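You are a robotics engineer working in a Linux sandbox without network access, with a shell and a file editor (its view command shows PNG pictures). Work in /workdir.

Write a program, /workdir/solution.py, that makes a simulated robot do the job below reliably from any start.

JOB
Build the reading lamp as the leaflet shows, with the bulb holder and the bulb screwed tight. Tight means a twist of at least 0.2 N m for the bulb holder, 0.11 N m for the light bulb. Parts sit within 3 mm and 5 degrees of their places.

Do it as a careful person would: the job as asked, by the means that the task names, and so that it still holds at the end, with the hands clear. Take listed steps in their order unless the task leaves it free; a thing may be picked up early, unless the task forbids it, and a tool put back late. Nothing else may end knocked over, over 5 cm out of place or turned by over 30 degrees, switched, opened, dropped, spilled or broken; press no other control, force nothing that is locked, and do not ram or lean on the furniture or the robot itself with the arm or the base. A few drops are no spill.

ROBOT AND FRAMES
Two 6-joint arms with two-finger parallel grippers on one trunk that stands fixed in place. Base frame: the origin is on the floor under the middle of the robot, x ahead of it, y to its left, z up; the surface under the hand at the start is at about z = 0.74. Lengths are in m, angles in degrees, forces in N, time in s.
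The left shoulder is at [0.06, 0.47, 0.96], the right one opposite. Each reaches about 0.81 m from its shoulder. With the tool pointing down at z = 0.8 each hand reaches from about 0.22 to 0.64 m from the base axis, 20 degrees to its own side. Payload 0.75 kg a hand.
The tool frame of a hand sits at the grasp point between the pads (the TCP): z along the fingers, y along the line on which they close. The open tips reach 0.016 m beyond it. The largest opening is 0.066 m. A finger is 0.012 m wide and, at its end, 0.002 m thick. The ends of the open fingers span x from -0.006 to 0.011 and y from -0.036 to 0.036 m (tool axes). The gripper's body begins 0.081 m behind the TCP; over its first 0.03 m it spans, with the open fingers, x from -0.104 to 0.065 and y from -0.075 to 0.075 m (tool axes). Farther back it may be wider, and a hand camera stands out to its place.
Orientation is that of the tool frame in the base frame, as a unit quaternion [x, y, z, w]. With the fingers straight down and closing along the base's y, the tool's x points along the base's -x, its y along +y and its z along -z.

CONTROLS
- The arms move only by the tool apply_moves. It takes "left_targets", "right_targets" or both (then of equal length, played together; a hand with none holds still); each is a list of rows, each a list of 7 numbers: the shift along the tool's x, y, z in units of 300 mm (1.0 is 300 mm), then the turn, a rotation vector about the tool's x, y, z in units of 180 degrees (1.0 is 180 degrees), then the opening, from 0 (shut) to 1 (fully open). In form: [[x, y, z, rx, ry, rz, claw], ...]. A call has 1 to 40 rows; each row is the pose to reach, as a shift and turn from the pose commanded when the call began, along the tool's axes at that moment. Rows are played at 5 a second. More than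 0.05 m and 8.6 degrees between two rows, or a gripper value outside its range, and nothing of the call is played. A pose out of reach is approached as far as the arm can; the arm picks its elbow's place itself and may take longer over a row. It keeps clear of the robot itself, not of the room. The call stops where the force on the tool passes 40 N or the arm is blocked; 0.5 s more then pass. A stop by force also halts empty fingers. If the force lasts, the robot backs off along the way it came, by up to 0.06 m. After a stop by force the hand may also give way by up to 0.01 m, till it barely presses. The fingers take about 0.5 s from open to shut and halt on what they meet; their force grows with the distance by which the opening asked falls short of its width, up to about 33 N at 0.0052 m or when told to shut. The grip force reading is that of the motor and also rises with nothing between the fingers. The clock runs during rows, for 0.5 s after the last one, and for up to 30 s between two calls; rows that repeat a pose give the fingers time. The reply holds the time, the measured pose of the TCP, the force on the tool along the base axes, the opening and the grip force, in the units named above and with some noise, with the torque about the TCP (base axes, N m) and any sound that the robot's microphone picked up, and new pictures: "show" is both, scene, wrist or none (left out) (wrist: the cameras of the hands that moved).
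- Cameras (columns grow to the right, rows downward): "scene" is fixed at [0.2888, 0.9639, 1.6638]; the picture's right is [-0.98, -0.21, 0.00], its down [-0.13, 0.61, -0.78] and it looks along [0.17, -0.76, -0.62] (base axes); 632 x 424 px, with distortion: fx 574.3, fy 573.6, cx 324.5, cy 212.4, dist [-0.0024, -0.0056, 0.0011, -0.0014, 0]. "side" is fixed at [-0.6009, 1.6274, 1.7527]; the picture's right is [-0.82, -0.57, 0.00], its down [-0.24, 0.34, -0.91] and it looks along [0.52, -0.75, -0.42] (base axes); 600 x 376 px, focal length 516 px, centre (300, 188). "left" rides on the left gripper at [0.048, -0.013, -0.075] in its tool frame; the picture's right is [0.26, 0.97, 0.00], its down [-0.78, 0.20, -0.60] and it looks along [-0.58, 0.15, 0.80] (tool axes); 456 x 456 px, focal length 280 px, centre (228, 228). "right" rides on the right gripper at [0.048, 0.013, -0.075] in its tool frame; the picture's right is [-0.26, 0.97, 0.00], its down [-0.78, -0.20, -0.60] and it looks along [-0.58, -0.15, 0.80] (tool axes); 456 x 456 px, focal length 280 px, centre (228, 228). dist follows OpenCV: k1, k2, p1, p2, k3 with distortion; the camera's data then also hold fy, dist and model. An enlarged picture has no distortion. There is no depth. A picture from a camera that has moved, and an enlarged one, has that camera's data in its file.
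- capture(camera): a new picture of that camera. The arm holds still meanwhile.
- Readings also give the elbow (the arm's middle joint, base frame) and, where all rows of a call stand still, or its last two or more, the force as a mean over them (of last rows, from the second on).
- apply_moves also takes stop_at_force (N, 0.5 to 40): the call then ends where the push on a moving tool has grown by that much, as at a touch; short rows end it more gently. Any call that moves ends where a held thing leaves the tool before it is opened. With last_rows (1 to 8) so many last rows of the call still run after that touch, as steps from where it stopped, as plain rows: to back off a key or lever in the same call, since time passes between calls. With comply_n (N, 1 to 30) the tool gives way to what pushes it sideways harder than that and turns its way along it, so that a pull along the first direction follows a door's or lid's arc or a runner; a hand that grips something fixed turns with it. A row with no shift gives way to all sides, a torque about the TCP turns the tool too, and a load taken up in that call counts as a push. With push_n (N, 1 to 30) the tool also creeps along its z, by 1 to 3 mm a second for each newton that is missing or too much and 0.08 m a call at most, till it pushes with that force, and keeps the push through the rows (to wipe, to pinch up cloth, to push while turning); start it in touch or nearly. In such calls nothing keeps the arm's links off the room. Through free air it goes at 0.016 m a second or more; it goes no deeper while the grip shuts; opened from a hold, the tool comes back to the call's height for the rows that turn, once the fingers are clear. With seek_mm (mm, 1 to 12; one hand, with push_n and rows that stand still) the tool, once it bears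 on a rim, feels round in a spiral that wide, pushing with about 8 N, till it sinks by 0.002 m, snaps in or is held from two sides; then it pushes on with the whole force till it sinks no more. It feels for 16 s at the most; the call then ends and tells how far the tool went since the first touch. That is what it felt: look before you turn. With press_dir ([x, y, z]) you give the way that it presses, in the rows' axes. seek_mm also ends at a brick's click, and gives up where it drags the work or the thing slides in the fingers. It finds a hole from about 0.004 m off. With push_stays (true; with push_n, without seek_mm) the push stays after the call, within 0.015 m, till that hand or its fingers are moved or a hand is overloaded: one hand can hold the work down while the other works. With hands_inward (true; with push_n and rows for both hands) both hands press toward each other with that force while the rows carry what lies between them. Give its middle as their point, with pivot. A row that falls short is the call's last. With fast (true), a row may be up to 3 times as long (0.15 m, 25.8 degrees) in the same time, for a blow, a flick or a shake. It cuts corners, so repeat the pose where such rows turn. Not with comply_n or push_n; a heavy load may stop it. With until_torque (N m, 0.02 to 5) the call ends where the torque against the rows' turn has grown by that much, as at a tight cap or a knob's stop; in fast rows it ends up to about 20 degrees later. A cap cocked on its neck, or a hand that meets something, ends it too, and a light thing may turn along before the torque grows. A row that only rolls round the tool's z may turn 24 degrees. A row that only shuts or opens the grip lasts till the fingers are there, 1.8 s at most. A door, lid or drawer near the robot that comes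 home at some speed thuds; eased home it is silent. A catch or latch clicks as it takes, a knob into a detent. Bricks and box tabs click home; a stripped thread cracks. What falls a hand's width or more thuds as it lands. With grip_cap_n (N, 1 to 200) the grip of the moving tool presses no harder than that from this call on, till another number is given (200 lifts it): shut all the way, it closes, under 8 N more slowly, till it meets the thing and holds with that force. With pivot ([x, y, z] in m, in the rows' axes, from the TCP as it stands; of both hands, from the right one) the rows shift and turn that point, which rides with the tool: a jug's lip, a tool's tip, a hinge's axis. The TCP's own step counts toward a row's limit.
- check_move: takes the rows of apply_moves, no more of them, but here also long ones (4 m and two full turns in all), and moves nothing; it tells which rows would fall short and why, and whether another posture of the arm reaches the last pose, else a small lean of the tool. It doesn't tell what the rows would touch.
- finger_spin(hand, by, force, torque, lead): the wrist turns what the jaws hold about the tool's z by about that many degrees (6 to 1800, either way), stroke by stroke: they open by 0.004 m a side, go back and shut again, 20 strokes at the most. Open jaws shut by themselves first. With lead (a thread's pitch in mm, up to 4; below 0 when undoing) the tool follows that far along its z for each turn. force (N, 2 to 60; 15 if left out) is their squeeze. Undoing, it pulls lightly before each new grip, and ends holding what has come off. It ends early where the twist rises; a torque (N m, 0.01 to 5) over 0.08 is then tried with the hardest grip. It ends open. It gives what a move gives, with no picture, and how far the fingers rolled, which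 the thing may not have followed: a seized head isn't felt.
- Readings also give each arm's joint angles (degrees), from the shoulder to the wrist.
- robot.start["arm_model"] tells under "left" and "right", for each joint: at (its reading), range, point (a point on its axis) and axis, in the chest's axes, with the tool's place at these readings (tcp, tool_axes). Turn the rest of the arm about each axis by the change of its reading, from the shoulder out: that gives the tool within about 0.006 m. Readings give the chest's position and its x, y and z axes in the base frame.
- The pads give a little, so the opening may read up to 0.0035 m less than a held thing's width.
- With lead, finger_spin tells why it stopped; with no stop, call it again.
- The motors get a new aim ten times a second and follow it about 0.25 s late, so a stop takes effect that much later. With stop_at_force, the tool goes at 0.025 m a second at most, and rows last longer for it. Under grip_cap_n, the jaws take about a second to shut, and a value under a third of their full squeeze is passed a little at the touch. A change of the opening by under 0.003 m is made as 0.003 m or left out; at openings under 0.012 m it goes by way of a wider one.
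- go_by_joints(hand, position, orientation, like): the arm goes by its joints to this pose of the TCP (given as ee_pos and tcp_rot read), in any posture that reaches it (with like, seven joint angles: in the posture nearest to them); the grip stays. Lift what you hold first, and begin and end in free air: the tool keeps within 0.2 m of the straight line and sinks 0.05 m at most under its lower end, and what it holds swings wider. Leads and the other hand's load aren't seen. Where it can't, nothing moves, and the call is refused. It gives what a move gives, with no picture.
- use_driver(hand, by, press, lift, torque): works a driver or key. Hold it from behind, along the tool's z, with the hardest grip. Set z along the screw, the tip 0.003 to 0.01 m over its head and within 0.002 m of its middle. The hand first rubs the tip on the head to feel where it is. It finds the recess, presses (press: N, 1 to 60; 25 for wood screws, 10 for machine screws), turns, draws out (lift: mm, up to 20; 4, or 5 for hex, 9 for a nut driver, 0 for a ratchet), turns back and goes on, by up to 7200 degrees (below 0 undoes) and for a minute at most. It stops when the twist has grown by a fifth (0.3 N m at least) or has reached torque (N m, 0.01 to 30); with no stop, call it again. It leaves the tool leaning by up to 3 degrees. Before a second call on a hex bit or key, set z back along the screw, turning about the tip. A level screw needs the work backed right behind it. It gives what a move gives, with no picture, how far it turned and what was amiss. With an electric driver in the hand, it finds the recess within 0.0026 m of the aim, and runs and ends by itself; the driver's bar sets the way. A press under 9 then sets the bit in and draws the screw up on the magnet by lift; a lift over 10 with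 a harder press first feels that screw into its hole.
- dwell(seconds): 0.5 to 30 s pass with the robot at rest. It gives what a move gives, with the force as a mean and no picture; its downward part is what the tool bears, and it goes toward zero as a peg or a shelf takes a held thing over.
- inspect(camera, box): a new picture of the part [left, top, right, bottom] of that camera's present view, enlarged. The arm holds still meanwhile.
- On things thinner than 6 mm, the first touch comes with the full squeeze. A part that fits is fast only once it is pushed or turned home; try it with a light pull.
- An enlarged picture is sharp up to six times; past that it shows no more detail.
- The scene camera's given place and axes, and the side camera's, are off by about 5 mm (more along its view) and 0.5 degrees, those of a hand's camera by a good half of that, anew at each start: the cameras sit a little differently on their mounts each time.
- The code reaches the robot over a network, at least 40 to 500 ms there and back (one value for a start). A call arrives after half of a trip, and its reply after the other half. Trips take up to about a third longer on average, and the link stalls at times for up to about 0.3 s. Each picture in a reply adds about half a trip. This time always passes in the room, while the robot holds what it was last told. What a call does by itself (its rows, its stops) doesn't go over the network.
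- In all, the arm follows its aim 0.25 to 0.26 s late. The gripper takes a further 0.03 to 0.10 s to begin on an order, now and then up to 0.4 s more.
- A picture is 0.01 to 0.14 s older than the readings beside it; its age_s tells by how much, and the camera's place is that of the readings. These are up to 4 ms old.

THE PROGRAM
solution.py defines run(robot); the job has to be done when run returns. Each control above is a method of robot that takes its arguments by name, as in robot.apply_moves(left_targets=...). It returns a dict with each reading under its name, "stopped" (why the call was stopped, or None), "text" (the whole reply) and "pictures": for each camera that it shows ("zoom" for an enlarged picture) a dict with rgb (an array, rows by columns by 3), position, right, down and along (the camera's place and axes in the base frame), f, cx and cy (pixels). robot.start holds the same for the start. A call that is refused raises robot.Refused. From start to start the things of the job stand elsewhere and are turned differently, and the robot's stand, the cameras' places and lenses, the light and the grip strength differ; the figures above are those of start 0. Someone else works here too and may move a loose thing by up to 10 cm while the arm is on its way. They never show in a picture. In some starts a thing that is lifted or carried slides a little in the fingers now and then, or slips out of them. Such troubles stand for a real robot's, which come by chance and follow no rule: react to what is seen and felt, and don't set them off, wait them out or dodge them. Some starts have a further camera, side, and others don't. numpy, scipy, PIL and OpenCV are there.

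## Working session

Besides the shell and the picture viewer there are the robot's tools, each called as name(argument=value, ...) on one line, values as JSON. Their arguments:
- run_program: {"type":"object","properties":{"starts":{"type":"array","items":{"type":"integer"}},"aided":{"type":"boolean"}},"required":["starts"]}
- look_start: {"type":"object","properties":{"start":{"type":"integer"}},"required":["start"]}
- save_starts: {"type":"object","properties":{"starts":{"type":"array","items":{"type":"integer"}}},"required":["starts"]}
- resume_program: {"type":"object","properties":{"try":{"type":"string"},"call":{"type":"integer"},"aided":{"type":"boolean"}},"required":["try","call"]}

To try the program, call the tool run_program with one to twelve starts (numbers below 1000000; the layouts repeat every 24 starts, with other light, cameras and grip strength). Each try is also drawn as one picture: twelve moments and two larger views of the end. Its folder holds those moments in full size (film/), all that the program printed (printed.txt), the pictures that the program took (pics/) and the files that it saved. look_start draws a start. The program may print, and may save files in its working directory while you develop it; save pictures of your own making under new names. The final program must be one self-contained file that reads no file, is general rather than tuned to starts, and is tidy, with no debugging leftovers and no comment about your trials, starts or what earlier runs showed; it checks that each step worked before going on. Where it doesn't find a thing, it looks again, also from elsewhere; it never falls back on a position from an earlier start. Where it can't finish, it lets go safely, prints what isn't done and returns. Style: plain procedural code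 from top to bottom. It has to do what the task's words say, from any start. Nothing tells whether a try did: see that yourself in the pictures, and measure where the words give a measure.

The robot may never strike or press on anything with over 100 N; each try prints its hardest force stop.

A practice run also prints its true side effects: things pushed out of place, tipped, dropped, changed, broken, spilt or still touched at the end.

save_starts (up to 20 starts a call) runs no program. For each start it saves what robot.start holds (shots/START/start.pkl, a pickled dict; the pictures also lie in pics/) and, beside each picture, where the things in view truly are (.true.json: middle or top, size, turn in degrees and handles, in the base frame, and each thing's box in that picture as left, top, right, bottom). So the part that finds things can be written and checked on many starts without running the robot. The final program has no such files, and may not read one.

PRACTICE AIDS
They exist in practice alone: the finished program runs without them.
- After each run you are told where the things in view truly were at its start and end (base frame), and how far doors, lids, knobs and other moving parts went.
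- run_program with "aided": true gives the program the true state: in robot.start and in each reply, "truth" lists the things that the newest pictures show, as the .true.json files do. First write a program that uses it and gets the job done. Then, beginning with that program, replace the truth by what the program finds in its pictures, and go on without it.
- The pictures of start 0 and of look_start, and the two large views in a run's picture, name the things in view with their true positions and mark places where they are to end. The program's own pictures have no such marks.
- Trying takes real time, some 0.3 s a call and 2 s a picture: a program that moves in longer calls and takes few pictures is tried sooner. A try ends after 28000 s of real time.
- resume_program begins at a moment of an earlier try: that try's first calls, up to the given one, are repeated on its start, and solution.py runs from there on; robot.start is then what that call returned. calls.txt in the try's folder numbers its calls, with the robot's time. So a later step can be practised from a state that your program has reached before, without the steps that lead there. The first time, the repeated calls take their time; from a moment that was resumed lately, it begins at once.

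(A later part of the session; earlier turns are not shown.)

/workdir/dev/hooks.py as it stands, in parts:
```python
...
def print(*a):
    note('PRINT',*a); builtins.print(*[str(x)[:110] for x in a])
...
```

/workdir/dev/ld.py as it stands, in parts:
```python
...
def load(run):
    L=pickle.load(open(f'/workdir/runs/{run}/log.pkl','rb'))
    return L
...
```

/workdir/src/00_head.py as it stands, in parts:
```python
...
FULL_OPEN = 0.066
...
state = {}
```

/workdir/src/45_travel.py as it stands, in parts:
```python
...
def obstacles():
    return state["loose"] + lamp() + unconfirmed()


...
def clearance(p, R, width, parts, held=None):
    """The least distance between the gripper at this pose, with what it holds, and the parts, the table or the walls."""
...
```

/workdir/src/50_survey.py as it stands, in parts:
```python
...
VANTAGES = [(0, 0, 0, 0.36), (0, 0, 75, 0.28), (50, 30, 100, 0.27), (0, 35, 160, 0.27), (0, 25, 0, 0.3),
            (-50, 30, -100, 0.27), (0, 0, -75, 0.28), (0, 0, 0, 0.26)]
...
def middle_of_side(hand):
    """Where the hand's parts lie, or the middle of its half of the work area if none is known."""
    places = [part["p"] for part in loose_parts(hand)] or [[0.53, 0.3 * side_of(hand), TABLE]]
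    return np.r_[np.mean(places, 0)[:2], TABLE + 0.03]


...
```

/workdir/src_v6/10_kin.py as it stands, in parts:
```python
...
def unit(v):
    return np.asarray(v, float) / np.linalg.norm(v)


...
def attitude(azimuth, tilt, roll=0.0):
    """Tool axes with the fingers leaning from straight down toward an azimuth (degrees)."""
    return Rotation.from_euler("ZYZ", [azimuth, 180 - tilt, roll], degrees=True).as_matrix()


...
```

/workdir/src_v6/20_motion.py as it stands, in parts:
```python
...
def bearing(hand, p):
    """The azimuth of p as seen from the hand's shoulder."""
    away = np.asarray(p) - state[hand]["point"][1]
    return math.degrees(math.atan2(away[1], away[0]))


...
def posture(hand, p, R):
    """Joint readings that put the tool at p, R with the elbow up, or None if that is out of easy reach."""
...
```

```bash
cd /workdir && cat src/50_survey.py src/60_handling.py
```

```text
# ---------------------------------------------------------------- finding things

# Where a hand looks from: swing and tilt of the tool, its roll (degrees) and the camera's distance.
VANTAGES = [(0, 0, 0, 0.36), (0, 0, 75, 0.28), (50, 30, 100, 0.27), (0, 35, 160, 0.27), (0, 25, 0, 0.3),
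            (-50, 30, -100, 0.27), (0, 0, -75, 0.28), (0, 0, 0, 0.26)]
LAMP_VANTAGES = [(0, 35, 120, 0.33), (0, 25, 0, 0.33), (-25, 35, -100, 0.33), (25, 45, 60, 0.36)]


def aim(hand, target, vantage):
    """Point the hand's camera at the target from a vantage; False where the arm cannot."""
    arm, (swing, tilt, roll, distance) = state[hand], vantage
    R = attitude(bearing(hand, target) + swing, tilt, roll)
    p = target - R @ (distance * arm["camera_axes"] @ unit([0, -0.32, 1]) + arm["camera_at"])
    if posture(hand, p, R) is None or p[2] < 0.91 or clearance(p, R, FULL_OPEN, obstacles()) < 0.03:
        return False
    jump(hand, p, R)
    return True


def loose_parts(hand):
    return [part for part in state["loose"] if part["kind"] in KINDS[hand]]


def middle_of_side(hand):
    """Where the hand's parts lie, or the middle of its half of the work area if none is known."""
    places = [part["p"] for part in loose_parts(hand)] or [[0.53, 0.3 * side_of(hand), TABLE]]
    return np.r_[np.mean(places, 0)[:2], TABLE + 0.03]


def survey(hand):
    """Find the parts on the hand's side, calibrate the arm on them, and tell them apart by all the views together."""
    views, elsewhere = [], [part for part in state["loose"] if part["kind"] not in KINDS[hand]]
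    state["loose"], state[hand]["errors"] = list(elsewhere), np.zeros(ERRORS)
    for vantage in VANTAGES:
        if aim(hand, middle_of_side(hand), vantage):
            views.append(look(hand))
            state[hand]["tint"] = measure_tint(views)
            missing = list((Counter(KINDS[hand]) - Counter(part["kind"] for part in state["loose"])).elements())
            state["loose"] += identify(views[-1:], missing, middle_of_side(hand), 0.3, state["loose"])
    calibrate(hand, views, loose_parts(hand))
    state["loose"] = elsewhere + identify(views, KINDS[hand], middle_of_side(hand), 0.2, elsewhere)
    calibrate(hand, views, loose_parts(hand))


def follow_loose(view, centre):
    """Check the hand's loose parts against a view, and find those that were moved; gives all that are accounted for."""
    seen, missing = [], []
    for part in loose_parts(view["hand"]):
        score, _ = best_match([view], [part], 4 * MM, without(state["loose"], part))
        if score > 0:
            (seen if score > 0.3 else missing).append(part)
    known = [part for part in state["loose"] if not any(part is other for other in missing)]
    for found in identify([view], [part["kind"] for part in missing], centre, 0.27, known + lamp()[:1]):
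        part = min((part for part in missing if part["kind"] == found["kind"]), key=lambda part: np.linalg.norm(part["p"] - found["p"]))
        note("found", part["kind"], part["p"], found["p"], fit_loose(found, [view], 4 * MM, known)[0])
        if fit_loose(found, [view], 4 * MM, known)[0] > 0.42:
            part.update(found)
            seen, missing = seen + [part], without(missing, part)
    return seen


def fit_loose(part, views, half, others):
    """Fit a loose part within a square of this half width; gives how well the views bear it out (0 to 1), and the part."""
    lean, first = (1e-5, []) if upright(part) else (0.2, [8, 6, 4])
    _, found = best_match(views, [part], half, others)
    found, share = fit_outline(found, views, [4 * MM] * 3 + [lean] * 3, np.array(first + [4, 2.5, 1.5, 1, 0.6]) * MM, others)
    return (share + best_match(views, found, 0, others)[0]) / 2, found[0]


def right_way_round(hand, holder):
    """Look at the ends of a lying holder, and turn it about if its dark, wide socket is where its narrow bore should be."""
    axis, middle, evidence = holder["R"][:, 2], middle_of(holder), 0.0
    for sign in (1, -1):
        swing = math.degrees(math.atan2(-sign * axis[1], -sign * axis[0])) - bearing(hand, middle)
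        if any(aim(hand, middle, (swing, tilt, 0, 0.28)) for tilt in (25, 12, 0)):
            view = look_closely(hand, around(holder, 0.012))
            (seen,), share = fit_outline([holder], [view], [3 * MM] * 3 + [0.02] * 3, np.array([3, 2, 1, 0.6]) * MM, lamp())
            across = np.array([-6, 6, -10, 10])[:, None] * MM * unit(np.cross(axis, UP))
            end = middle_of(seen) + sign * axis * height("holder") / 2
            inner, outer = sample(view["image"], project(view, end + across)).reshape(2, -1).mean(1) + 3
            evidence += sign * share * np.clip(math.log(outer / inner) - 0.3, -0.3, 0.3)
            note("end", sign, share, inner, outer, evidence)
    return holder if evidence >= 0 else moved(holder, middle, np.zeros(3), UP * np.pi)


def study(hand, kind, p, others):
    """Look closely at a place from two sides; gives the part in the pose that it has there, or None."""
    views = []
    for vantage in VANTAGES[::-1]:
        if len(views) < 2 and aim(hand, p, vantage):
            views.append(look_closely(hand, around(thing(kind, p - UP * height(kind) / 2), 0.045)))
    fits = [fit_loose(pose, views, 0.025, others) for pose in resting_poses(kind, p) if views]
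    note("studied", kind, [(round(a, 2), b["R"][:, 2].round(2)) for a, b in sorted(fits, key=lambda fit: -fit[0])[:4]], fits and fits[0][0])
    quality, found = max(fits, key=lambda fit: fit[0] + 0.04 * upright(fit[1]), default=(0, None))
    if quality < 0.42:
        return None
    return right_way_round(hand, found) if kind == "holder" and lying(found) else found


def find(hand, part, after_mishap):
    """Look over the loose parts, from one place after another, till this part has been found, however it may lie."""
    for vantage in VANTAGES:
        for centre in (np.r_[part["p"][:2], TABLE + 0.03], middle_of_side(hand)):
            if not aim(hand, centre, vantage):
                continue
            view = look(hand)
            if any(each is part for each in follow_loose(view, centre)) and not after_mishap:
                return
            others = without(state["loose"], part) + lamp()
            guesses = search([view], part["kind"], centre, 0.2, others, 5, fallen=True)
            fits = [fit_loose(guess, [view], 4 * MM, others) for score, guess in guesses if score > 0.2]
            for quality, guess in sorted(fits, key=lambda fit: -fit[0]):
                note("lost", quality, middle_of(guess), guess["R"][:, 2])
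                found = study(hand, part["kind"], middle_of(guess), others) if quality > 0.38 else None
                if found:
                    part.update(found)
                    return
    raise Trouble(f"the {part['kind']} cannot be found")


def refit_lamp(views, others=(), reaches=(5, 3, 2, 1, 0.6)):
    """Correct the lamp's place by the views, if they show it; gives the share of its outline that they show."""
    before, top = state["foot"], state["built"][-1][1]
    state["foot"] = thing("rod", on_axis(top) - UP * top, turned(UP * turn_of(before["R"])[2]))
    parts, share = fit_outline(lamp()[::-1], views, [8 * MM, 8 * MM, 3 * MM, 0.006, 0.006, 0.05], np.array(reaches) * MM, others)
    state["foot"] = parts[-1] if share > 0.3 else before
    return share


def spot_lamp(view, others=()):
    """Correct the lamp's place by one view, starting from where it was seen and from the best match close by."""
    fits = []
    for foot in (state["foot"], best_match([view], lamp(), 0.016, others)[1][0]):
        before, state["foot"] = state["foot"], foot
        fits.append((refit_lamp([view], others, (8, 5, 3, 2, 1, 0.6)), state["foot"]))
        state["foot"] = before
    share, foot = max(fits, key=lambda fit: fit[0])
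    note("lamp", [fit[0] for fit in fits], foot["p"] - before["p"])
    if share < 0.42:
        raise Trouble("the lamp is no longer where it was seen")
    state["foot"] = foot


def find_lamp(hand, centre, within):
    """Find the lamp, as far as it is built, in two views that agree on its place; gives these views."""
    earlier = None
    for vantage in LAMP_VANTAGES * 2:
        if not aim(hand, np.r_[centre[:2], TABLE + 0.07 + state["built"][-1][1] / 3], vantage):
            continue
        view, before = look(hand), state["foot"]
        state["foot"] = search_foot(view, np.r_[centre[:2], TABLE], within)
        if refit_lamp([view], unconfirmed(), (12, 8, 5, 3, 2)) < 0.45:
            note("lamp not found")
            state["foot"], within = before, 0.15
            continue
        note("lamp found", state["foot"]["p"])
        if earlier and np.linalg.norm(state["foot"]["p"] - centre) < 0.015 and refit_lamp([earlier, view], unconfirmed()) > 0.45:
            return [earlier, view]
        earlier, centre, within = view, state["foot"]["p"], 0.025
    raise Trouble("the foot cannot be found")


def seen_on_lamp(views, kind, seat):
    """The part as the views show it on the lamp, at its seat or higher up; None if they do not."""
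    if refit_lamp(views, [thing(kind, on_axis(seat))]) < 0.4:
        return None
    part = thing(kind, on_axis(seat), state["foot"]["R"])
    lifts = np.arange(0, max(height("rod") - seat, 0.024), 1.5 * MM)[:, None] * part["R"][:, 2]
    part["p"] += lifts[sum(match(view, part, lifts, lamp())[0] for view in views).argmax()]
    aside, lean = (2 * MM, 0.04) if kind in ("sleeve", "shade") else (0.4 * MM, 0.01)
    (part,), share = fit_outline([part], views, [aside, aside, 2 * MM, lean, lean, 1e-5], np.array([4, 2.5, 1.5, 1, 0.6]) * MM, lamp())
    note("on lamp", kind, share, part["p"] - on_axis(seat), np.degrees(part["R"][:2, 2] - state["foot"]["R"][:2, 2]))
    return part if share > 0.42 else None


def in_place(part, seat):
    """Whether the part is down in its seat, which centres it, and not caught on a rim."""
    if part is None:
        return False
    off = (part["p"] - on_axis(seat)) @ state["foot"]["R"]
    return np.abs(off).max() < 5 * MM and part["R"][:, 2] @ state["foot"]["R"][:, 2] > math.cos(math.radians(4))


# ---------------------------------------------------------------- picking up

# The grip on each part: its height on the part, the tool's x and z there (mm), and the tool's tilts, best first.
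GRIP = {"collar": (8, 3.5, 12, (35, 28, 40, 20)), "ball": (18, 3, 9, (30, 38, 22)), "ring": (8, 3.5, 12, (25, 32, 15, 38)),
        "drum": (13, 3, 10, (30, 38, 22)), "cone": (8.5, 3.5, 12, (25, 32, 15, 38)), "dish": (9, 3.5, 12, (25, 32, 15, 38)),
        "holder": (22, 0.7, 12, (0,)), "bulb": (41, 0.7, 9, (0,)), "sleeve": (62, 3, 12, (0,)), "shade": (46, 3, 11, (22, 28, 15, 34))}


# Bare places on the table beside the foot's way, where a hand sets a part upright, and the push with which a hand bears down (N).
RIGHTING_PLACE = {"left": np.array([0.49, 0.02, TABLE]), "right": np.array([0.5, -0.14, TABLE])}
PUSH = 12


def grip_width(kind):
    return 0.02 if kind == "shade" else 2 * radius(kind)


def grip_point(part):
    return part["p"] + part["R"][:, 2] * GRIP[part["kind"]][0] * MM


def grip_place(part, R):
    _, x, z, _ = GRIP[part["kind"]]
    return grip_point(part) - R @ [x * MM, 0, z * MM]


def grip_attitudes(hand, part):
    """The tool's attitudes in which the part may be taken, the best first."""
    axis = part["R"][:, 2]
    if lying(part):
        azimuth = math.degrees(math.atan2(axis[1], axis[0]))
        return [turned(axis * math.radians(side)) @ attitude(azimuth + swing, tilt)
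                for swing in (0, 10, -10) for side in (0, 15, -15) for tilt in (-25, -12, 0, 15, 30)]
    return [turned(np.cross(UP, axis)) @ attitude(bearing(hand, part["p"]) + swing, tilt) for tilt in GRIP[part["kind"]][3]
            for swing in (0, 20, -20, 40, -40, 60, -60) + ((90, -90, 120, -120) if tilt == 0 else ())]


def plan_grip(hand, part):
    """The tool's attitude and opening with which the part is best seen and reached past its neighbours; or None twice."""
    others, best = without(state["loose"], part) + lamp(), (-3 * MM, None, None)
    for spare in (0.01,) if lying(part) else (0.022, 0.012):
        width = min(grip_width(part["kind"]) + spare, FULL_OPEN)
        for R in grip_attitudes(hand, part):
            way = [grip_place(part, R) - R[:, 2] * back for back in (0, 0.03, 0.06, 0.09)]
            room = min(clearance(p, R, width, others) for p in way)
            hidden = any(hidden_by_part(other, grip_point(part)[None], way[1] + R @ state[hand]["camera_at"])[0] for other in others)
            if room > best[0] and not hidden and all(q is not None and q[4] > 0.06 for q in (posture(hand, p, R) for p in way[::3])):
                best = room, R, width
                if room > 6 * MM:
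                    return R, width
    return best[1:]


def refit_loose(part, views):
    """See in the last of these close views that a loose part is still there, and correct its place by all of them."""
    others = without(state["loose"], part)
    quality, found = fit_loose(part, views[-1:], 12 * MM, others)
    note("refit", part["kind"], quality, found["p"], found["p"] - part["p"], found["R"][:, 2])
    if quality < 0.38:
        raise Trouble(f"the {part['kind']} is no longer where it was seen")
    if len(views) > 1 and np.linalg.norm((found["p"] - part["p"])[:2]) < 5 * MM:
        found = fit_loose(part, views, 12 * MM, others)[1]
    part.update(found)


def held_part(hand):
    """The part in the hand, where it is now."""
    p, R = tool(hand)
    held = state[hand]["held"]
    return thing(held["kind"], p + R @ held["p"], R @ held["R"])


def hold(hand, part):
    p, R = tool(hand)
    state[hand]["held"] = thing(part["kind"], R.T @ (part["p"] - p), R.T @ part["R"])


def holding(hand):
    return abs(opening(hand) + 1.5 * MM - grip_width(state[hand]["held"]["kind"])) < 4.5 * MM


def check_hold(hand):
    if not holding(hand):
        raise Trouble(f"the {state[hand]['held']['kind']} is not in the fingers")


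def lean_of(hand):
    """The tool's tilt at which the held part is upright (degrees)."""
    x, _, z = state[hand]["held"]["R"][:, 2]
    return math.degrees(math.atan2(-x, -z))


def askew(hand):
    tilts = GRIP[state[hand]["held"]["kind"]][3]
    return not min(tilts) - 16 < lean_of(hand) < min(max(tilts) + 16, 45)


def refit_held(hand, view):
    """Measure how the part lies in the fingers; where it is not clearly as before, see whether it has slid or swung."""
    check_hold(hand)
    before, R = held_part(hand), tool(hand)[1]
    spread, reaches = [3 * MM] * 3 + [0.06] * 3, np.array([5, 3, 2, 1.2, 0.8, 0.5, 0.4]) * MM
    slid = [(x, z, swing) for x in (0, -5, 5) for z in (0, -5, 5) for swing in (0, -0.3, 0.3)]
    swung = [(0, 0, swing * way) for swing in np.arange(0.5, 3, 0.2) for way in (-1, 1)]
    (found,), share = fit_outline([before], [view], spread, reaches[3:])
    for count, (x, z, swing) in enumerate(slid + swung):
        if share > (0.8 if count == 0 else 0.6 if count < len(slid) else 0.36):
            break
        guess = moved(before, grip_point(before), R @ [x * MM, 0, z * MM], R[:, 1] * swing)
        (fitted,), fit = fit_outline([guess], [view], spread, reaches)
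        if fit > share + 0.05:
            found, share = fitted, fit
    note("held", found["kind"], share, found["p"] - before["p"], "tilt", np.degrees(found["R"][:2, 2]), opening(hand))
    if share < 0.3:
        raise Trouble(f"the {found['kind']} is not seen in the fingers")
    hold(hand, found)


def lift_and_look(hand):
    check_hold(hand)
    glide(hand, tool(hand)[0] + UP * 0.03)
    refit_held(hand, look_closely(hand, around(held_part(hand), 0.008)))


def pick(hand, part):
    """Take a loose part up, measuring its place on the way down and again in the fingers."""
    R, width = plan_grip(hand, part)
    if R is None:
        raise Trouble(f"the {part['kind']} cannot be reached")
    stands_out = around(part, 0)[:, 2].max() - grip_point(part)[2]
    jump(hand, grip_place(part, R) - R[:, 2] * 0.09 + UP * 0.03, R)
    views = [look_closely(hand, around(part, 0.02))]
    refit_loose(part, views)
    glide(hand, grip_place(part, R) - R[:, 2] * max(0.035, stands_out + 0.02), R)
    views.append(look_closely(hand, around(part, 0.012)))
    refit_loose(part, views)
    set_opening(hand, width)
    settle(hand, grip_place(part, R) - R[:, 2] * (stands_out + 0.01), R, 1.2 * MM, 3 * MM)
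    settle(hand, grip_place(part, R), R, 0.7 * MM, MM)
    set_opening(hand, 0)
    hold(hand, part)
    state[hand]["taken_at"] = part, R
    state["loose"] = without(state["loose"], part)
    lift_and_look(hand)


def let_go(hand):
    """Open the fingers and draw them back."""
    state[hand]["held"] = None
    set_opening(hand, FULL_OPEN)
    p, R = tool(hand)
    glide(hand, p - R[:, 2] * 0.03)


def put_down(hand):
    """Set the held part back as it lay."""
    (part, R), held = state[hand]["taken_at"], state[hand]["held"]
    R = turned(np.cross(R @ held["R"][:, 2], part["R"][:, 2])) @ R
    p = part["p"] - R @ held["p"]
    jump(hand, p + UP * 0.11, R)
    settle(hand, p + UP * 0.025, R, MM, 3 * MM)
    glide(hand, p, R, step=0.005)
    state["loose"].append(part)
    let_go(hand)
    rise(hand, 0.93)


def make_way(hand, part):
    """Where a part is hemmed in, take its nearest neighbour to a free place in front of the shoulder."""
    def gap(p, other):
        return np.linalg.norm((middle_of(other) - p)[:2]) - radius(other["kind"])

    neighbours = [other for other in without(loose_parts(hand), part) if upright(other) and gap(middle_of(part), other) < 0.1]
    if neighbours and plan_grip(hand, part)[0] is None:
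        neighbour = min(neighbours, key=lambda other: gap(middle_of(part), other))
        places = [np.array([0.3, y * side_of(hand), TABLE]) for y in (0.28, 0.34, 0.4)]
        place = max(places, key=lambda p: min(gap(p, other) for other in obstacles()))
        pick(hand, neighbour)
        state[hand]["taken_at"] = thing(neighbour["kind"], place), attitude(bearing(hand, place), lean_of(hand))
        put_down(hand)
        raise Trouble(f"the {neighbour['kind']} stood in the way of the {part['kind']}")


def rolling_poses(hand, first_tilt):
    """The tool's poses while the held part rolls upright on the table, and the tool comes to its usual tilt."""
    held, place = state[hand]["held"], RIGHTING_PLACE[hand]
    azimuth, (level, _, _, tilts) = bearing(hand, place), GRIP[held["kind"]]
    leans = np.radians(np.linspace(lean_of(hand) - first_tilt, 0, 30))
    r, z = section(held["kind"]).T
    heights = np.array([((level * MM - z) * math.cos(lean) + r * abs(math.sin(lean))).max() for lean in leans])
    travels = np.cumsum(heights * np.gradient(leans))
    attitudes = [attitude(azimuth, tilt) for tilt in np.linspace(first_tilt, tilts[0], len(leans))]
    return [(place + heading(azimuth) * ahead + UP * high - R @ grip_point(held), R) for ahead, high, R in zip(travels, heights, attitudes)]


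def set_upright(hand):
    """Bring the lower edge of a part that lies askew in the fingers to the table, and let it stand; turn a bulb, which cannot."""
    kind = state[hand]["held"]["kind"]
    for first_tilt in sorted(range(-20, 80, 3), key=lambda tilt: abs(tilt - lean_of(hand))):
        poses = rolling_poses(hand, first_tilt)
        first, last = posture(hand, *poses[0]), posture(hand, *poses[-1])
        if first is not None and last is not None and min(clearance(p, R, opening(hand), obstacles()) for p, R in poses) > 8 * MM:
            break
    else:
        raise Trouble(f"there is no room to set the {kind} upright")
    (p, R), path = poses[0], [last]
    for pose in poses[::-1] + [(p + UP * lift, R) for lift in np.arange(0.004, 0.07, 0.004)]:
        path.insert(0, np.where([0, 1, 1, 0, 1, 0], true_joints(hand, *pose, path[0]), last))
    note("upright", lean_of(hand), first_tilt, np.degrees([path[0], last]).round())
    rise(hand, 0.93)
    park(hand)
    travel(hand, path[0])
    part = thing(kind, poses[-1][0] + poses[-1][1] @ grip_point(state[hand]["held"]) - UP * GRIP[kind][0] * MM)
    if kind == "bulb" and abs(lean_of(hand) - first_tilt) < 35:
        set_opening(hand, 0, 20)
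        play(hand, [holding_at(hand, q) for q in path[:-31]] + [holding_at(hand, q, PUSH) for q in path[-31:-30] * 4 + path[-31:]])
        set_opening(hand, 0)
        hold(hand, part)
        lift_and_look(hand)
    else:
        play(hand, [holding_at(hand, q) for q in path[:-31]] + [holding_at(hand, path[-31], PUSH / 3)] * 3)
        state["loose"].append(part)
        let_go(hand)
        rise(hand, 0.93)
        pick(hand, part)
```

```bash
cd /workdir && cat src/70_build.py src/90_run.py; cat dev/hooks.py dev/job.py dev/mk.sh
```

```text
# ---------------------------------------------------------------- the foot

WORK_PLACE = np.array([0.3, -0.08, TABLE])


def rod_grip(p):
    """The right hand's pose that holds the rod of a foot standing at p."""
    R = attitude(bearing("right", p), 65)
    return np.r_[p[:2], TABLE + 0.068] + R[:, 2] * 0.006, R


def slide_foot():
    """Take the rod low down and draw the foot over the table toward the work place."""
    p, R = rod_grip(state["foot"]["p"])
    jump("right", p - R[:, 2] * 0.1 + UP * 0.12, R)
    glide("right", p - R[:, 2] * 0.08, R)
    spot_lamp(look("right"))
    start = state["foot"]["p"]
    settle("right", *rod_grip(start), 1.5 * MM, 3 * MM)
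    set_opening("right", 0)
    if not 4 * MM < opening("right") < 12 * MM:
        raise Trouble("the fingers missed the rod")
    p, R = rod_grip(WORK_PLACE + unit(WORK_PLACE - start) * 8 * MM)
    glide("right", p, R, step=0.009)
    glide("right", tool("right")[0] * (1 - UP) + p * UP)


def fetch_foot():
    """Bring the foot, which is too heavy to lift, to where both hands reach it from above; gives views of it there."""
    centre, within = state["foot"]["p"] if state["foot"] else np.array([0.52, -0.05, TABLE]), 0.15
    for _ in range(7):
        views = find_lamp("right", centre, within)
        if np.linalg.norm(state["foot"]["p"] - WORK_PLACE) < 0.025:
            return views
        try:
            slide_foot()
            within = 0.025
        except Trouble as trouble:
            print(f"Again, as {trouble}.")
            within = 0.15
        centre = tool("right")[0]
        set_opening("right", FULL_OPEN)
        rise("right", 0.96)
        state["foot"] = thing("rod", np.r_[centre[:2], TABLE])
    raise Trouble("the foot could not be brought within reach")


def link_arms(views):
    """Bring both arms into one frame by their views of the foot."""
    foot = thing("rod", np.r_[state["foot"]["p"][:2], TABLE])
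    for hand_views, parts in views:
        state["sightings"] += [(view, foot, ray) for view in hand_views for ray in [sight(view, parts, [], (2 * MM, MM))] if ray is not None]
    adjust()
    state["foot"]["p"] = foot["p"]


# ---------------------------------------------------------------- setting parts on the lamp

# Sideways offsets to try, one after another, where a part does not go in.
NUDGES = np.array([(0, 0, 0), (0, 0, 0), (1, 0, 0), (-1, 0, 0), (0, 1, 0), (0, -1, 0)]) * 1.3 * MM


def tool_for(hand, p):
    """The tool's pose that holds the part upright with its underside at p, the fingers leaning away from the shoulder."""
    held, axis = state[hand]["held"], state["foot"]["R"][:, 2]
    if askew(hand):
        raise Trouble(f"the {held['kind']} has swung in the fingers")
    up = held["R"][:, 2]
    across = unit(np.array([0, 1, 0]) - up * up[1])
    wanted = unit(np.cross(axis, heading(bearing(hand, state["foot"]["p"]))))
    R = np.c_[axis, wanted, np.cross(axis, wanted)] @ np.c_[up, across, np.cross(up, across)].T
    return p - R @ held["p"], R


def carry(hand, level, back, aside):
    """Carry the held part to a height beside the lamp's axis, and see from there that the lamp is in its place."""
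    azimuth = bearing(hand, state["foot"]["p"])
    p, R = tool_for(hand, on_axis(level) - heading(azimuth) * back + heading(azimuth + 90 * side_of(hand)) * aside)
    rise(hand, tool(hand)[0][2] + 0.87 - held_part(hand)["p"][2])
    jump(hand, p, R)
    view = look(hand)
    refit_held(hand, view)
    spot_lamp(view, [held_part(hand)])
    return view


def sight_over(hand, level, views=()):
    """Measure the held part and the lamp under it in one close picture."""
    top = thing("dish", on_axis(level - 0.03))
    view = look_closely(hand, np.vstack([around(held_part(hand), 0.005), around(top, 0), on_axis(level)]))
    refit_held(hand, view)
    share = refit_lamp([*views, view], [held_part(hand)], (3, 2, 1, 0.6))
    note("lamp", share, on_axis(level), np.degrees(state["foot"]["R"][:2, 2]))


def insert(hand, entry, depth):
    """Bring the held part over the level at which it meets the lamp, and lower it by the depth that it should go in."""
    for nudge in NUDGES:
        glide(hand, *tool_for(hand, on_axis(entry + 0.012)))
        sight_over(hand, entry)
        settle(hand, *tool_for(hand, on_axis(entry + 0.004) + nudge))
        glide(hand, *tool_for(hand, on_axis(entry - depth - 0.002) + nudge), step=0.004)
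        note("in", entry - level_of(held_part(hand)), depth)
        check_hold(hand)
        if level_of(held_part(hand)) < entry - depth / 2:
            return
    raise Trouble(f"the {state[hand]['held']['kind']} does not go on")


def withdraw(hand):
    """Let go of the part on the lamp and lift the hand clear of it."""
    top = max(part["p"][2] + height(part["kind"]) for part in [*lamp(), held_part(hand)])
    let_go(hand)
    p, R = tool(hand)
    glide(hand, p * (1 - UP) + UP * max(top + 0.045, p[2]) - R[:, 2] * (1 - UP) * 0.04, step=0.02)


def thread_on(hand, seat):
    """Slip the held part over the rod, and lower it as far as the gripper can follow."""
    kind, tip = state[hand]["held"]["kind"], height("rod")
    view = carry(hand, tip + 0.05, 0.05, 0)
    glide(hand, *tool_for(hand, on_axis(tip + 0.035)))
    sight_over(hand, tip, [view])
    insert(hand, tip, 0.013)
    level = seat + 0.001
    while clearance(*tool_for(hand, on_axis(level)), grip_width(kind), lamp()[:1]) < 0.006 and level < tip - 0.02:
        level += 0.002
    glide(hand, *tool_for(hand, on_axis(level)), step=0.006)
    note("down", level - seat, level_of(held_part(hand)) - level)
    withdraw(hand)


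def set_sleeve(hand, seat):
    """Lower the sleeve over the bulb into the dish."""
    top = level_of(lamp()[-1]) + height("bulb")
    carry(hand, top + 0.02, 0.02, 0.07)
    glide(hand, *tool_for(hand, on_axis(top + 0.015)))
    sight_over(hand, top)
    settle(hand, *tool_for(hand, on_axis(top + 0.008)), 1.5 * MM, 3 * MM)
    insert(hand, seat + 0.01, 0.01)
    withdraw(hand)


def set_shade(hand, seat):
    """Lower the shade till it rests on the sleeve."""
    top, foot = level_of(lamp()[-1]) + height("sleeve"), state["foot"]
    carry(hand, top + 0.03, 0.02, 0.13)
    if np.linalg.norm(state["foot"]["p"] - foot["p"]) < 8 * MM:
        state["foot"] = foot  # it has not moved, and the close views of the sleeve placed it more finely
    glide(hand, *tool_for(hand, on_axis(top + 0.02)))
    refit_held(hand, look(hand))
    for nudge in NUDGES[1:] * 1.5:
        settle(hand, *tool_for(hand, on_axis(seat + 0.02) + nudge))
        glide(hand, *tool_for(hand, on_axis(seat - 0.002) + nudge), step=0.004)
        note("shade", level_of(held_part(hand)) - seat)
        if level_of(held_part(hand)) < seat + 0.008:
            break
        glide(hand, tool(hand)[0] + UP * 0.008)
    withdraw(hand)


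def take_off(hand, part):
    """Lift a part that sits wrongly off the lamp again."""
    home, top = state[hand]["taken_at"], max(each["p"][2] + height(each["kind"]) for each in lamp())
    state["loose"].append(part)
    try:
        pick(hand, part)
    finally:
        state["loose"], state[hand]["taken_at"] = without(state["loose"], part), home
    rise(hand, tool(hand)[0][2] + top + 0.02 - held_part(hand)["p"][2])


# ---------------------------------------------------------------- screwing

# For each screwed part: the level at which it meets the lamp, how far it slips in before the thread
# takes, the thread's pitch (mm), the twist that counts as tight and the twist to aim for (N m).
THREAD = {"holder": (167, 7, 1.25, 0.2, 0.26), "bulb": (189, 5.5, 2.5, 0.11, 0.16)}
STROKE = 115


def take_mounted(hand, part):
    """Measure a part that stands on its thread, and take it by its middle."""
    view, axis = look_closely(hand, around(part, 0.014)), state["foot"]["R"][:, 2]
    _, (found,) = best_match([view], [part], 8 * MM)
    (found,), share = fit_outline([found], [view], [3 * MM, 3 * MM, MM, 0.02, 0.02, 0.02], np.array([4, 3, 2, 1.2, 0.8, 0.5]) * MM)
    note("regrip", share, found["p"], found["p"] - part["p"], np.degrees(found["R"][:2, 2]))
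    if share < 0.45:
        raise Trouble(f"the {part['kind']} is not seen on its thread")
    found = thing(part["kind"], middle_of(found) - axis * height(part["kind"]) / 2, state["foot"]["R"])
    state["foot"]["p"] = state["foot"]["p"] + (found["p"] - on_axis(level_of(found)))
    R = turned(np.cross(axis, tool(hand)[1][:, 2])) @ tool(hand)[1]
    settle(hand, grip_place(found, R), R, tries=4)
    set_opening(hand, 0)
    hold(hand, found)
    check_hold(hand)


def regrip(hand):
    """Let go of the part being screwed, turn the hand back, and take the part again."""
    part = held_part(hand)
    play(hand, [holding_at(hand, joints(hand))] * 2)
    state[hand]["held"] = None
    set_opening(hand, grip_width(part["kind"]) + 0.02)
    for share in (0.5, 1):
        turn_about(hand, joints(hand), middle_of(part), -state["foot"]["R"][:, 2], (-STROKE - math.degrees(joints(hand)[5])) * share)
    take_mounted(hand, thing(part["kind"], on_axis(level_of(part)), state["foot"]["R"]))


def stroke(hand):
    """Turn the part on till the wrist is at its end, the part is tight or the fingers slip; records the twist that it bore."""
    kind, moments = state[hand]["held"]["kind"], state[hand]["moments"]
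    _, _, pitch, _, aim_for = THREAD[kind]
    q, pivot, axis = joints(hand), middle_of(held_part(hand)), -state["foot"]["R"][:, 2]
    twists, slid = [0.0, 0.0], 0.0
    while math.degrees(q[5]) < STROKE and state["twist"][kind] < aim_for and abs(slid) < 2.5 * MM:
        loaded, before = len(twists) < 3 or max(twists[-2:]) > 0.075, held_part(hand)["p"]
        q = turn_about(hand, q, pivot, axis, 5 if loaded else 15, pitch * MM, PUSH)
        moments.append(state["reading"][hand + "_moment"][2])
        twists.append(moments[-1] - np.median(moments[:30]))
        state["twist"][kind] = max(state["twist"][kind], np.median(twists[-3:]))
        slid = slid + (held_part(hand)["p"] - before) @ tool(hand)[1][:, 0] if loaded else 0.0
    note("stroke", np.round(twists[2:], 2), slid, tool(hand)[0] - true_tool(hand, q)[0])
    check_hold(hand)
    return np.median(twists[-3:])


def tighten(hand):
    """Turn the held part, stroke by stroke, till it is tight."""
    kind, hard_strokes = state[hand]["held"]["kind"], 0
    for _ in range(16):
        hard_strokes += stroke(hand) > 0.12
        if state["twist"][kind] >= THREAD[kind][4] or hard_strokes == 4:
            break
        regrip(hand)
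    play(hand, [holding_at(hand, joints(hand))] * 2)
    note("screwed", kind, state["twist"][kind], np.median(state[hand]["moments"][:30]), level_of(held_part(hand)))
    withdraw(hand)


def screw_on(hand, seat):
    """Set the held part on its thread and screw it tight."""
    kind = state[hand]["held"]["kind"]
    entry, slip = np.array(THREAD[kind][:2]) * MM
    view = carry(hand, entry + 0.04, 0.0, 0.04)
    glide(hand, *tool_for(hand, on_axis(entry + 0.03)))
    sight_over(hand, entry, [view])
    insert(hand, entry, slip)
    state["twist"][kind] = 0.0
    tighten(hand)


def screw_further(hand, part):
    """Come down on a part that stands on its thread, and screw it tight."""
    R = attitude(bearing(hand, part["p"]), 0)
    state["twist"][part["kind"]] = 0.0
    set_opening(hand, grip_width(part["kind"]) + 0.024)
    jump(hand, grip_place(part, R) + UP * 0.06, R)
    take_mounted(hand, part)
    tighten(hand)


# ---------------------------------------------------------------- the job

SETTERS = {"holder": screw_on, "bulb": screw_on, "sleeve": set_sleeve, "shade": set_shade}


def other_than(hand):
    return HANDS[hand == "left"]


def lose(kind, near):
    """Count a part among the loose ones again, to be looked for near a place."""
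    state["twist"].pop(kind, None)
    state["loose"].append(thing(kind, np.r_[near[:2], resting(kind)]))


def back_off(hand):
    """Open the fingers, unless they hold a free part, and lift the hand above the lamp."""
    held, here = state[hand]["held"], tool(hand)[0]
    if held and held["kind"] in state["twist"]:
        state["twist"][held["kind"]] = 0.0
    if held and not holding(hand) and np.linalg.norm((here - state["foot"]["p"])[:2]) > 0.05:
        lose(held["kind"], here)
    if held is None or held["kind"] in state["twist"] or not holding(hand):
        let_go(hand)
    top = max([0.9] + [part["p"][2] + height(part["kind"]) for part in lamp() + unconfirmed()])
    lowest = held_part(hand)["p"][2] if state[hand]["held"] else tool(hand)[0][2] - 0.03
    rise(hand, tool(hand)[0][2] + top + 0.012 - lowest)


def take_stock(hand, kind, seat, start_over):
    """After a mishap, get clear and see where the lamp and the part are; gives the part if it is on the lamp."""
    back_off(hand)
    if state[hand]["held"]:
        if start_over or state[hand]["held"]["kind"] != kind:
            put_down(hand)
        park(hand)
        find_lamp(other_than(hand), state["foot"]["p"], 0.025)
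        park(other_than(hand))
    elif unconfirmed():
        mounted = seen_on_lamp(find_lamp(hand, state["foot"]["p"], 0.025), kind, seat)
        if mounted:
            return mounted
        lose(kind, state["foot"]["p"])
    return None


def is_done(part, seat):
    return in_place(part, seat) and (part["kind"] not in THREAD or state["twist"].get(part["kind"], 0) >= THREAD[part["kind"]][3])


def add_part(hand, kind, seat):
    """Put a part on the lamp and see that it is in its place; after a mishap, look again and go on from there."""
    for attempt in range(10):
        try:
            mounted = take_stock(hand, kind, seat, attempt % 3 == 0) if attempt else None
            if is_done(mounted, seat):
                return
            if mounted and kind in THREAD:
                screw_further(hand, mounted)
            else:
                if mounted:
                    take_off(hand, mounted)
                elif not state[hand]["held"]:
                    part = next((part for part in state["loose"] if part["kind"] == kind), None)
                    if part is None:
                        raise Trouble(f"the {kind} has not been seen")
                    find(hand, part, attempt > 0)
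                    make_way(hand, part)
                    pick(hand, part)
                if askew(hand):
                    set_upright(hand)
                SETTERS.get(kind, thread_on)(hand, seat)
            if is_done(seen_on_lamp([look(hand)], kind, seat), seat):
                return
        except Trouble as trouble:
            print(f"Looking again, as {trouble}.")
    raise Trouble(f"the {kind} could not be put in its place")


def patiently(hand, step, *arguments):
    """Take a step, and after a mishap take it again."""
    for _ in range(2):
        try:
            return step(*arguments)
        except Trouble as trouble:
            print(f"Looking again, as {trouble}.")
            back_off(hand)
    return step(*arguments)


def get_ready():
    """Calibrate the arms, find the parts, and bring the foot within reach of both hands."""
    for hand in HANDS:
        park(hand)
    for hand in HANDS:
        patiently(hand, survey, hand)
        park(hand)
    seen = [(patiently("right", fetch_foot), lamp())]
    park("right")
    seen.append((patiently("left", find_lamp, "left", state["foot"]["p"], 0.05), lamp()))
    link_arms(seen)


def build():
    for kind, seat in steps_left():
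        hand = "left" if kind in KINDS["left"] else "right"
        note("=====", kind)
        add_part(hand, kind, seat * MM)
        state["built"].append((kind, seat * MM))
        if kind == KINDS[hand][-1]:
            park(hand)


def stand_down(hand):
    """Put down what the hand holds and take it out of the way."""
    try:
        back_off(hand)
        if state[hand]["held"]:
            put_down(hand)
        park(hand)
    except Trouble as trouble:
        print(f"The {hand} hand stays where it is, as {trouble}.")


def run(robot):
    state.update(robot=robot, reading=dict(robot.start), solids={}, sightings=[], loose=[], foot=None,
                 built=[("rod", 0), ("slab", 0)], twist={})
    for hand in HANDS:
        state[hand] = load_arm(robot.start, hand)
    try:
        get_ready()
        build()
        print("The lamp is built.")
    except Trouble as trouble:
        print(f"Stopped, as {trouble}. Not done: {', '.join(kind for kind, _ in steps_left()) or 'clearing the hands'}.")
        for hand in HANDS:
            stand_down(hand)

# ======== development hooks (not part of the final program)
import pickle,time,traceback,copy,base64
np.set_printoptions(precision=4,suppress=True,linewidth=200)
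LOG=[]; BASE=[0]
_call=call
import builtins
def note(*a):
    with open('notes.txt','a') as f: builtins.print('  #%d'%(len(LOG)-1+BASE[0]),*[(np.round(x,4) if isinstance(x,(np.ndarray,float,np.floating)) else x) for x in a],file=f)
def print(*a):
    note('PRINT',*a); builtins.print(*[str(x)[:110] for x in a])
def _rec(name,r,args):
    rec={k:v for k,v in state['reading'].items() if k not in('arm_model','pictures') and ' times; ' not in k}
    rec['tag']=name; rec['n']=len(LOG)+BASE[0]; rec['args']={k:v for k,v in args.items() if 'targets' not in k}
    rec['errors']={h:state[h]['errors'].copy() for h in HANDS if h in state}
    rec['pictures']={c:{k:(cv2.imencode('.png',np.ascontiguousarray(v))[1] if k=='rgb' else v) for k,v in p.items()} for c,p in r.get('pictures',{}).items()}
    LOG.append(rec)
def _snap():
    if LOG: LOG[-1]['state']=copy.deepcopy({k:v for k,v in state.items() if k not in('robot','reading','solids','sightings')})
def call(name,**a):
    _snap()
    r=_call(name,**a); _rec(name,r,a)
    if r['stopped']: note('[stopped]',name,r['stopped'])
    return r
def dump(): _snap(); pickle.dump(LOG,open('log.pkl','wb'))
TN={'brass collar':'collar','cherry ball':'ball','brass ring':'ring','marble drum':'drum','cherry cone':'cone','brass dish':'dish','bulb holder':'holder','light bulb':'bulb','opal sleeve':'sleeve','lamp shade':'shade','lamp foot':'rod'}
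def truth(kind): return [t for t in state['reading'].get('truth',[]) if TN.get(t['name'])==kind]
def tell(*kinds,camera='scene'):
    call('capture',camera=camera)
    for k in kinds:
        for t in truth(k): note('TRUE',{a:b for a,b in t.items() if a not in('size','box')})
def show(h,tag=''):
    S=state['reading']; note(tag,'t',S['t'],h,'p',np.round(tool(h)[0],4),'F',S[h+'_wrist_force'],'M',S[h+'_moment'],'w',S[h+'_gripper_width'],'g',S[h+'_grip_force'],'q',S[h+'_joint angles'])
def extra(r):
    return ' | '.join(l for l in r['text'].split('\n') if not l.startswith(('left_','right_','chest','t:','left joints','right joints')))
def dev_begin(robot):
    state.update(robot=robot,reading={k:v for k,v in robot.start.items() if k!='pictures'},solids={},sightings=[])
    if 'SAVED' in globals():
        s=pickle.loads(base64.b64decode(SAVED)); BASE[0]=s.pop('n'); state.update(s)
    else:
        for h in HANDS: state[h]=load_arm(robot.start,h)
    _rec('start',robot.start,{}); LOG[0]['start']={k:v for k,v in robot.start.items()}
_back_off=back_off
def back_off(hand):
    kind=steps_left()[0][0] if steps_left() else 'shade'
    note('MISHAP',kind,'held' if state[hand]['held'] else 'empty',opening(hand),tool(hand)[0],'t',state['reading']['t'])
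    _back_off(hand)
    if 'truth' in state['robot'].start: tell(kind,'rod')
_run=run
def run(robot):
    try:
        if 'SAVED' in globals():
            dev_begin(robot); state.setdefault('twist',{})
            for h in HANDS: state[h].setdefault('moments',[]); state[h].setdefault('taken_at',None)
            try: build(); print('The lamp is built.')
            except Trouble as e: print('TROUBLE',e)
        else:
            state['reading']=dict(robot.start); _rec('start',robot.start,{}); LOG[0]['start']=dict(robot.start)
            _run(robot)
    except Exception: traceback.print_exc()
    finally:
        dump()
#!/bin/bash
# mk.sh exp.py [run call] : library + hooks + experiment (+ saved state for resume_program)
cd /workdir; cat src/[0-9]*.py dev/hooks.py dev/$1 > solution.py
if [ -n "$2" ]; then python3 - "$2" "$3" >> solution.py <<'P'
import sys,pickle,base64
L=pickle.load(open(f'/workdir/runs/{sys.argv[1]}/log.pkl','rb')); n=int(sys.argv[2])
s=dict([r for r in L if r['n']==n][0]['state']); s['n']=n
print('SAVED=%r'%base64.b64encode(pickle.dumps(s)))
P
fi
python3 -m py_compile solution.py
```

```bash
cd /workdir && cat dev/t56.py; cat dev/ld.py; cat dev/ed.py; ls runs | tail -40
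```

```text
# how near the walls the hands came in earlier runs; and whether plan_grip still picks the same attitudes
from vz import *
state['solids']={}
for f in sorted(glob.glob('/workdir/runs/041_start*')):
    L=load(f.split('/')[-1]); w={h:(1,0) for h in HANDS}; bad=[]
    for r in L[1:]:
        if 'state' not in r: continue
        state.update(r['state']); state['reading']=r
        if r['tag']=='go_by_joints':
            h=r['args']['hand']; p,R=tool(h); TABLE=0
            w[h]=min(w[h],(round(clearance(p,R,.066,[]),3),r['n'])); TABLE=.74
    Ld={r['n']:r for r in L}
    for l in open(f+'/notes.txt'):
        x=l.split()
        if x[1]=='=====':
            n=int(x[0][1:]); state.update(Ld[n]['state']); state['reading']=Ld[n]; h='left' if x[2] in KINDS['left'] else 'right'
            part=next(p for p in state['loose'] if p['kind']==x[2]); R,wd=plan_grip(h,part)
            i=[k for k,a in enumerate(grip_attitudes(h,part)) if R is not None and np.allclose(a,R)]
            if i!=[0]: bad.append((x[2],i))
    print(f[-8:],w,bad,flush=True)
import pickle,cv2,numpy as np
np.set_printoptions(precision=4,suppress=True,linewidth=200)
def load(run):
    L=pickle.load(open(f'/workdir/runs/{run}/log.pkl','rb'))
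    return L
def pic(rec,c=None):
    p=dict(rec['pictures'][c or list(rec['pictures'])[0]]); p['rgb']=cv2.imdecode(p['rgb'],1); return p
def proj(c,P):
    d=np.array(P)-c['position']; z=d@c['along']
    return np.stack([c['cx']+c['f']*(d@c['right'])/z,c['cy']+c['f']*(d@c['down'])/z],-1)
def sheet(ims,name,cols=3,size=None):
    size=size or (max(i.shape[1] for i in ims),max(i.shape[0] for i in ims))
    out=[]
    for i in ims:
        s=min(size[0]/i.shape[1],size[1]/i.shape[0]); j=cv2.resize(i,None,fx=s,fy=s,interpolation=cv2.INTER_AREA if s<1 else cv2.INTER_CUBIC) if s!=1 else i
        o=np.zeros((size[1],size[0],3),np.uint8); o[:j.shape[0],:j.shape[1]]=j[:size[1],:size[0]]; out.append(o)
    while len(out)%cols: out.append(out[0]*0)
    cv2.imwrite(name,np.vstack([np.hstack(out[k:k+cols]) for k in range(0,len(out),cols)])[...,::-1])
def sub(p,a,b):
    p='/workdir/src/'+p; s=open(p).read(); assert s.count(a)==1,(p,a,s.count(a)); open(p,'w').write(s.replace(a,b))
def between(p,a,b,new):
    p='/workdir/src/'+p; s=open(p).read(); i=s.index(a); j=s.index(b,i) if b else len(s); open(p,'w').write(s[:i]+new+s[j:])
032_start23
032_start3
032_start8
033_start17
034_start17
035_start17
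036_start17
037_start17
038_start17
039_start17
040_start17
041_start100
041_start101
041_start102
041_start103
041_start104
041_start105
041_start106
041_start107
041_start108
041_start109
041_start110
041_start111
042_start105
043_start112
043_start113
043_start114
043_start115
043_start116
043_start117
043_start118
043_start119
043_start120
043_start121
043_start122
043_start123
044_start100
044_start106
044_start109
044_start114
```

```bash
cd /workdir && cat dev/vz.py; cat > dev/t57.py <<'E'
# clearance of each survey vantage
from vz import *
state['solids']={}
V=VANTAGES+[(0,0,60,0.28),(0,0,90,0.28),(0,0,100,.28),(30,30,100,.27),(40,30,80,.27),(50,30,130,.27),(50,35,100,.27),(50,25,140,.27),(-20,15,60,.28)]
for f in sorted(glob.glob('/workdir/runs/041_start*')):
    L=load(f.split('/')[-1]); r=[x for x in L if x['n']==30][0]
    state.update(r['state']); state['reading']=r
    for hand in ('left',):
        arm=state[hand]; target=middle_of_side(hand); out=[]
        for (swing,tilt,roll,distance) in V:
            R = attitude(bearing(hand, target) + swing, tilt, roll)
            p = target - R @ (distance * arm["camera_axes"] @ unit([0, -0.32, 1]) + arm["camera_at"])
            out.append('  -  ' if posture(hand,p,R) is None else '%5.0f'%(1000*clearance(p,R,FULL_OPEN,obstacles())))
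        print(f[-3:],hand,target[:2].round(2),' '.join(out))
E
cd dev && python3 t57.py
```

```text
import sys,glob,pickle,cv2,numpy as np
from ld import load,pic,sheet
G=globals()
for f in sorted(glob.glob('/workdir/src/[0-9]*.py')): exec(compile(open(f).read(),f,'exec'),G)
NAMES={'brass collar':'collar','cherry ball':'ball','brass ring':'ring','marble drum':'drum','cherry cone':'cone','brass dish':'dish','bulb holder':'holder','light bulb':'bulb','opal sleeve':'sleeve','lamp shade':'shade','lamp foot':'rod'}
def setup(s):
    st=pickle.load(open(f'/workdir/shots/{s%24}/start.pkl','rb')) if isinstance(s,int) else s
    state['solids']={}
    for h in HANDS: state[h]=load_arm(st,h)
    return st
def truths(T):
    out=[]
    for t in T:
        if t['name'] in NAMES:
            out.append(thing(NAMES[t['name']],t['centre'][:2]+[t['foot_top_z'][0]],turned([0,0,np.radians(t['yaw'])]) if t['name']=='lamp foot' else None))
    out+=[thing('slab',t['p'],t['R']) for t in out if t['kind']=='rod']
    return out
def draw(view,parts,others=(),scale=1,col=(255,0,255),gain=1.3,im=None):
    if im is None: im=cv2.resize(np.clip(view['image']*gain,0,255).astype(np.uint8),None,fx=scale,fy=scale,interpolation=cv2.INTER_CUBIC)
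    if parts:
        P,U,N,vis=outline(parts,view,others)
        for u,v in zip(U,vis):
            if np.abs(u).max()<5000: cv2.circle(im,tuple(int(x) for x in ((u+.5)*scale-.5)*16),10 if v else 6,col if v else (0,255,255),-1,cv2.LINE_AA,4)
    return im
def note(*a): pass
100 left [0.58 0.25]   112    88   128    86   108    24   -     107    91    76   -     120   121   135   122   139    55
101 left [0.57 0.22]   129   116   124    89   127    15   -     131   124   -     -     119   117   133   117   144    81
102 left [0.57 0.25]   107    85   123    90   106    28   -     103    87    75    64   118   116   133   116   140    51
103 left [0.58 0.26]   101    74   121    86    97    26   -      96    75    66    57   111   114   132   112   134    39
104 left [0.55 0.21]   138   122   122   100   135    30   122   135   130   108   106   120   114   132   113   144    88
105 left [0.58 0.21]   128   -     125    91   126     5   -     134   126   -     -     119   118   133   118   144    78
106 left [0.58 0.22]   129   -     127    89   123     7   -     131   123   -     -     120   120   134   120   145    76
107 left [0.57 0.22]   127   110   129    90   124    24   -     124   116    95   -     120   122   136   123   145    74
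108 left [0.56 0.25]   115    87   123   104   111    40    81   108    90    79    72   120   115   133   114   144    54
109 left [0.58 0.23]   120   102   126    75   114    12   -     117   107   -     -     119   119   134   120   145    65
110 left [0.56 0.22]   133   116   122    94   130    27   -     130   123   102    99   120   114   133   113   144    81
111 left [0.54 0.21]   145   126   122   106   140    33   128   140   135   112   110   119   115   132   114   144    92
```

```bash
cd /workdir/dev && sed -i 's/^V=.*/V=[(-50,30,-100,.27),(-50,30,-100,.25),(-40,30,-100,.26),(-30,30,-100,.27),(-50,30,-70,.27),(-50,30,-120,.27),(-50,30,-140,.27),(-50,22,-100,.27),(-50,22,-80,.27),(-40,25,-60,.27),(-35,25,-90,.27),(0,15,-75,.28),(0,15,75,.28),(0,8,-75,.28),(0,8,75,.28)]/; s/for hand in (.left.,):/for hand in HANDS:/' t57.py && python3 t57.py | sort -k2,2 -s
```

```text
100 left [0.58 0.25]    24    17    46    45   -12    24   -15    14    10    19    56   102    71    75    79
101 left [0.57 0.22]    15     7    55    76    23    48    21    18    45    53    52   107    98    94   104
102 left [0.57 0.25]    28    20    46    40   -14    18   -20    17     5    14    56    98    69    78    76
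103 left [0.58 0.26]    26    18    38    30   -16     6   -28    15    -6     3    50    92    58    73    65
104 left [0.55 0.21]    30    22    68    86    31    61    29    25    53    60    67   125   103   100   113
105 left [0.58 0.21]     5    -3    45    73    26    43    24    21    48    56    41    96    96    98   105
106 left [0.58 0.22]     7    -0    47    71    22    44    21    18    44    52    44    99    95    95   103
107 left [0.57 0.22]    24    16    60    71    15    48    14    15    37    45    60   115    93    88   100
108 left [0.56 0.25]    40    32    52    43    -2    22   -12    30     8    17    66   106    72    92    78
109 left [0.58 0.23]    12     4    47    62     5    39     3     2    27    35    47   100    82    80    90
110 left [0.56 0.22]    27    19    64    79    24    55    22    18    46    53    64   120    98    95   106
111 left [0.54 0.21]    33    26    73    92    38    66    36    31    60    67    71   129   110   105   117
100 right [ 0.51 -0.37]   102    83    96   106   106    99    96   104   106   108   109   116   105   122   105
101 right [ 0.55 -0.38]   100    82    95   107   100    98    95   104   100   102   109   116   105   126   106
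102 right [ 0.54 -0.36]   104    85    97    98   108   101    97   106   108   111   106   115   106   123   105
103 right [ 0.54 -0.4 ]    99    80    93   106    98    96    94   102    98   100   107   118   104   124   105
104 right [ 0.55 -0.38]    99    80    94   107    99    97    94   103    99   101   107   116   105   125   105
105 right [ 0.5  -0.36]   106    87   100   102   110   102    98   107   109   113   109   116   106   123   105
106 right [ 0.55 -0.41]    97    79    91   105    90    95    94    98    92    93   105   120   104   127   103
107 right [ 0.53 -0.39]   102    83    96   105   105    99    96   104   104   106   109   116   104   124   105
108 right [ 0.51 -0.34]   106    87    98   100   111   102    98   106   109   112   107   116   107   121   105
109 right [ 0.54 -0.41]   100    82    94   108   102    98    95   103   101   103   108   117   104   123   105
110 right [ 0.5  -0.35]   107    88    99   101   111   103    98   108   110   113   108   116   106   124   105
111 right [ 0.55 -0.35]   103    84    97   103   106    99    96   105   105   108   110   116   105   124   105
```

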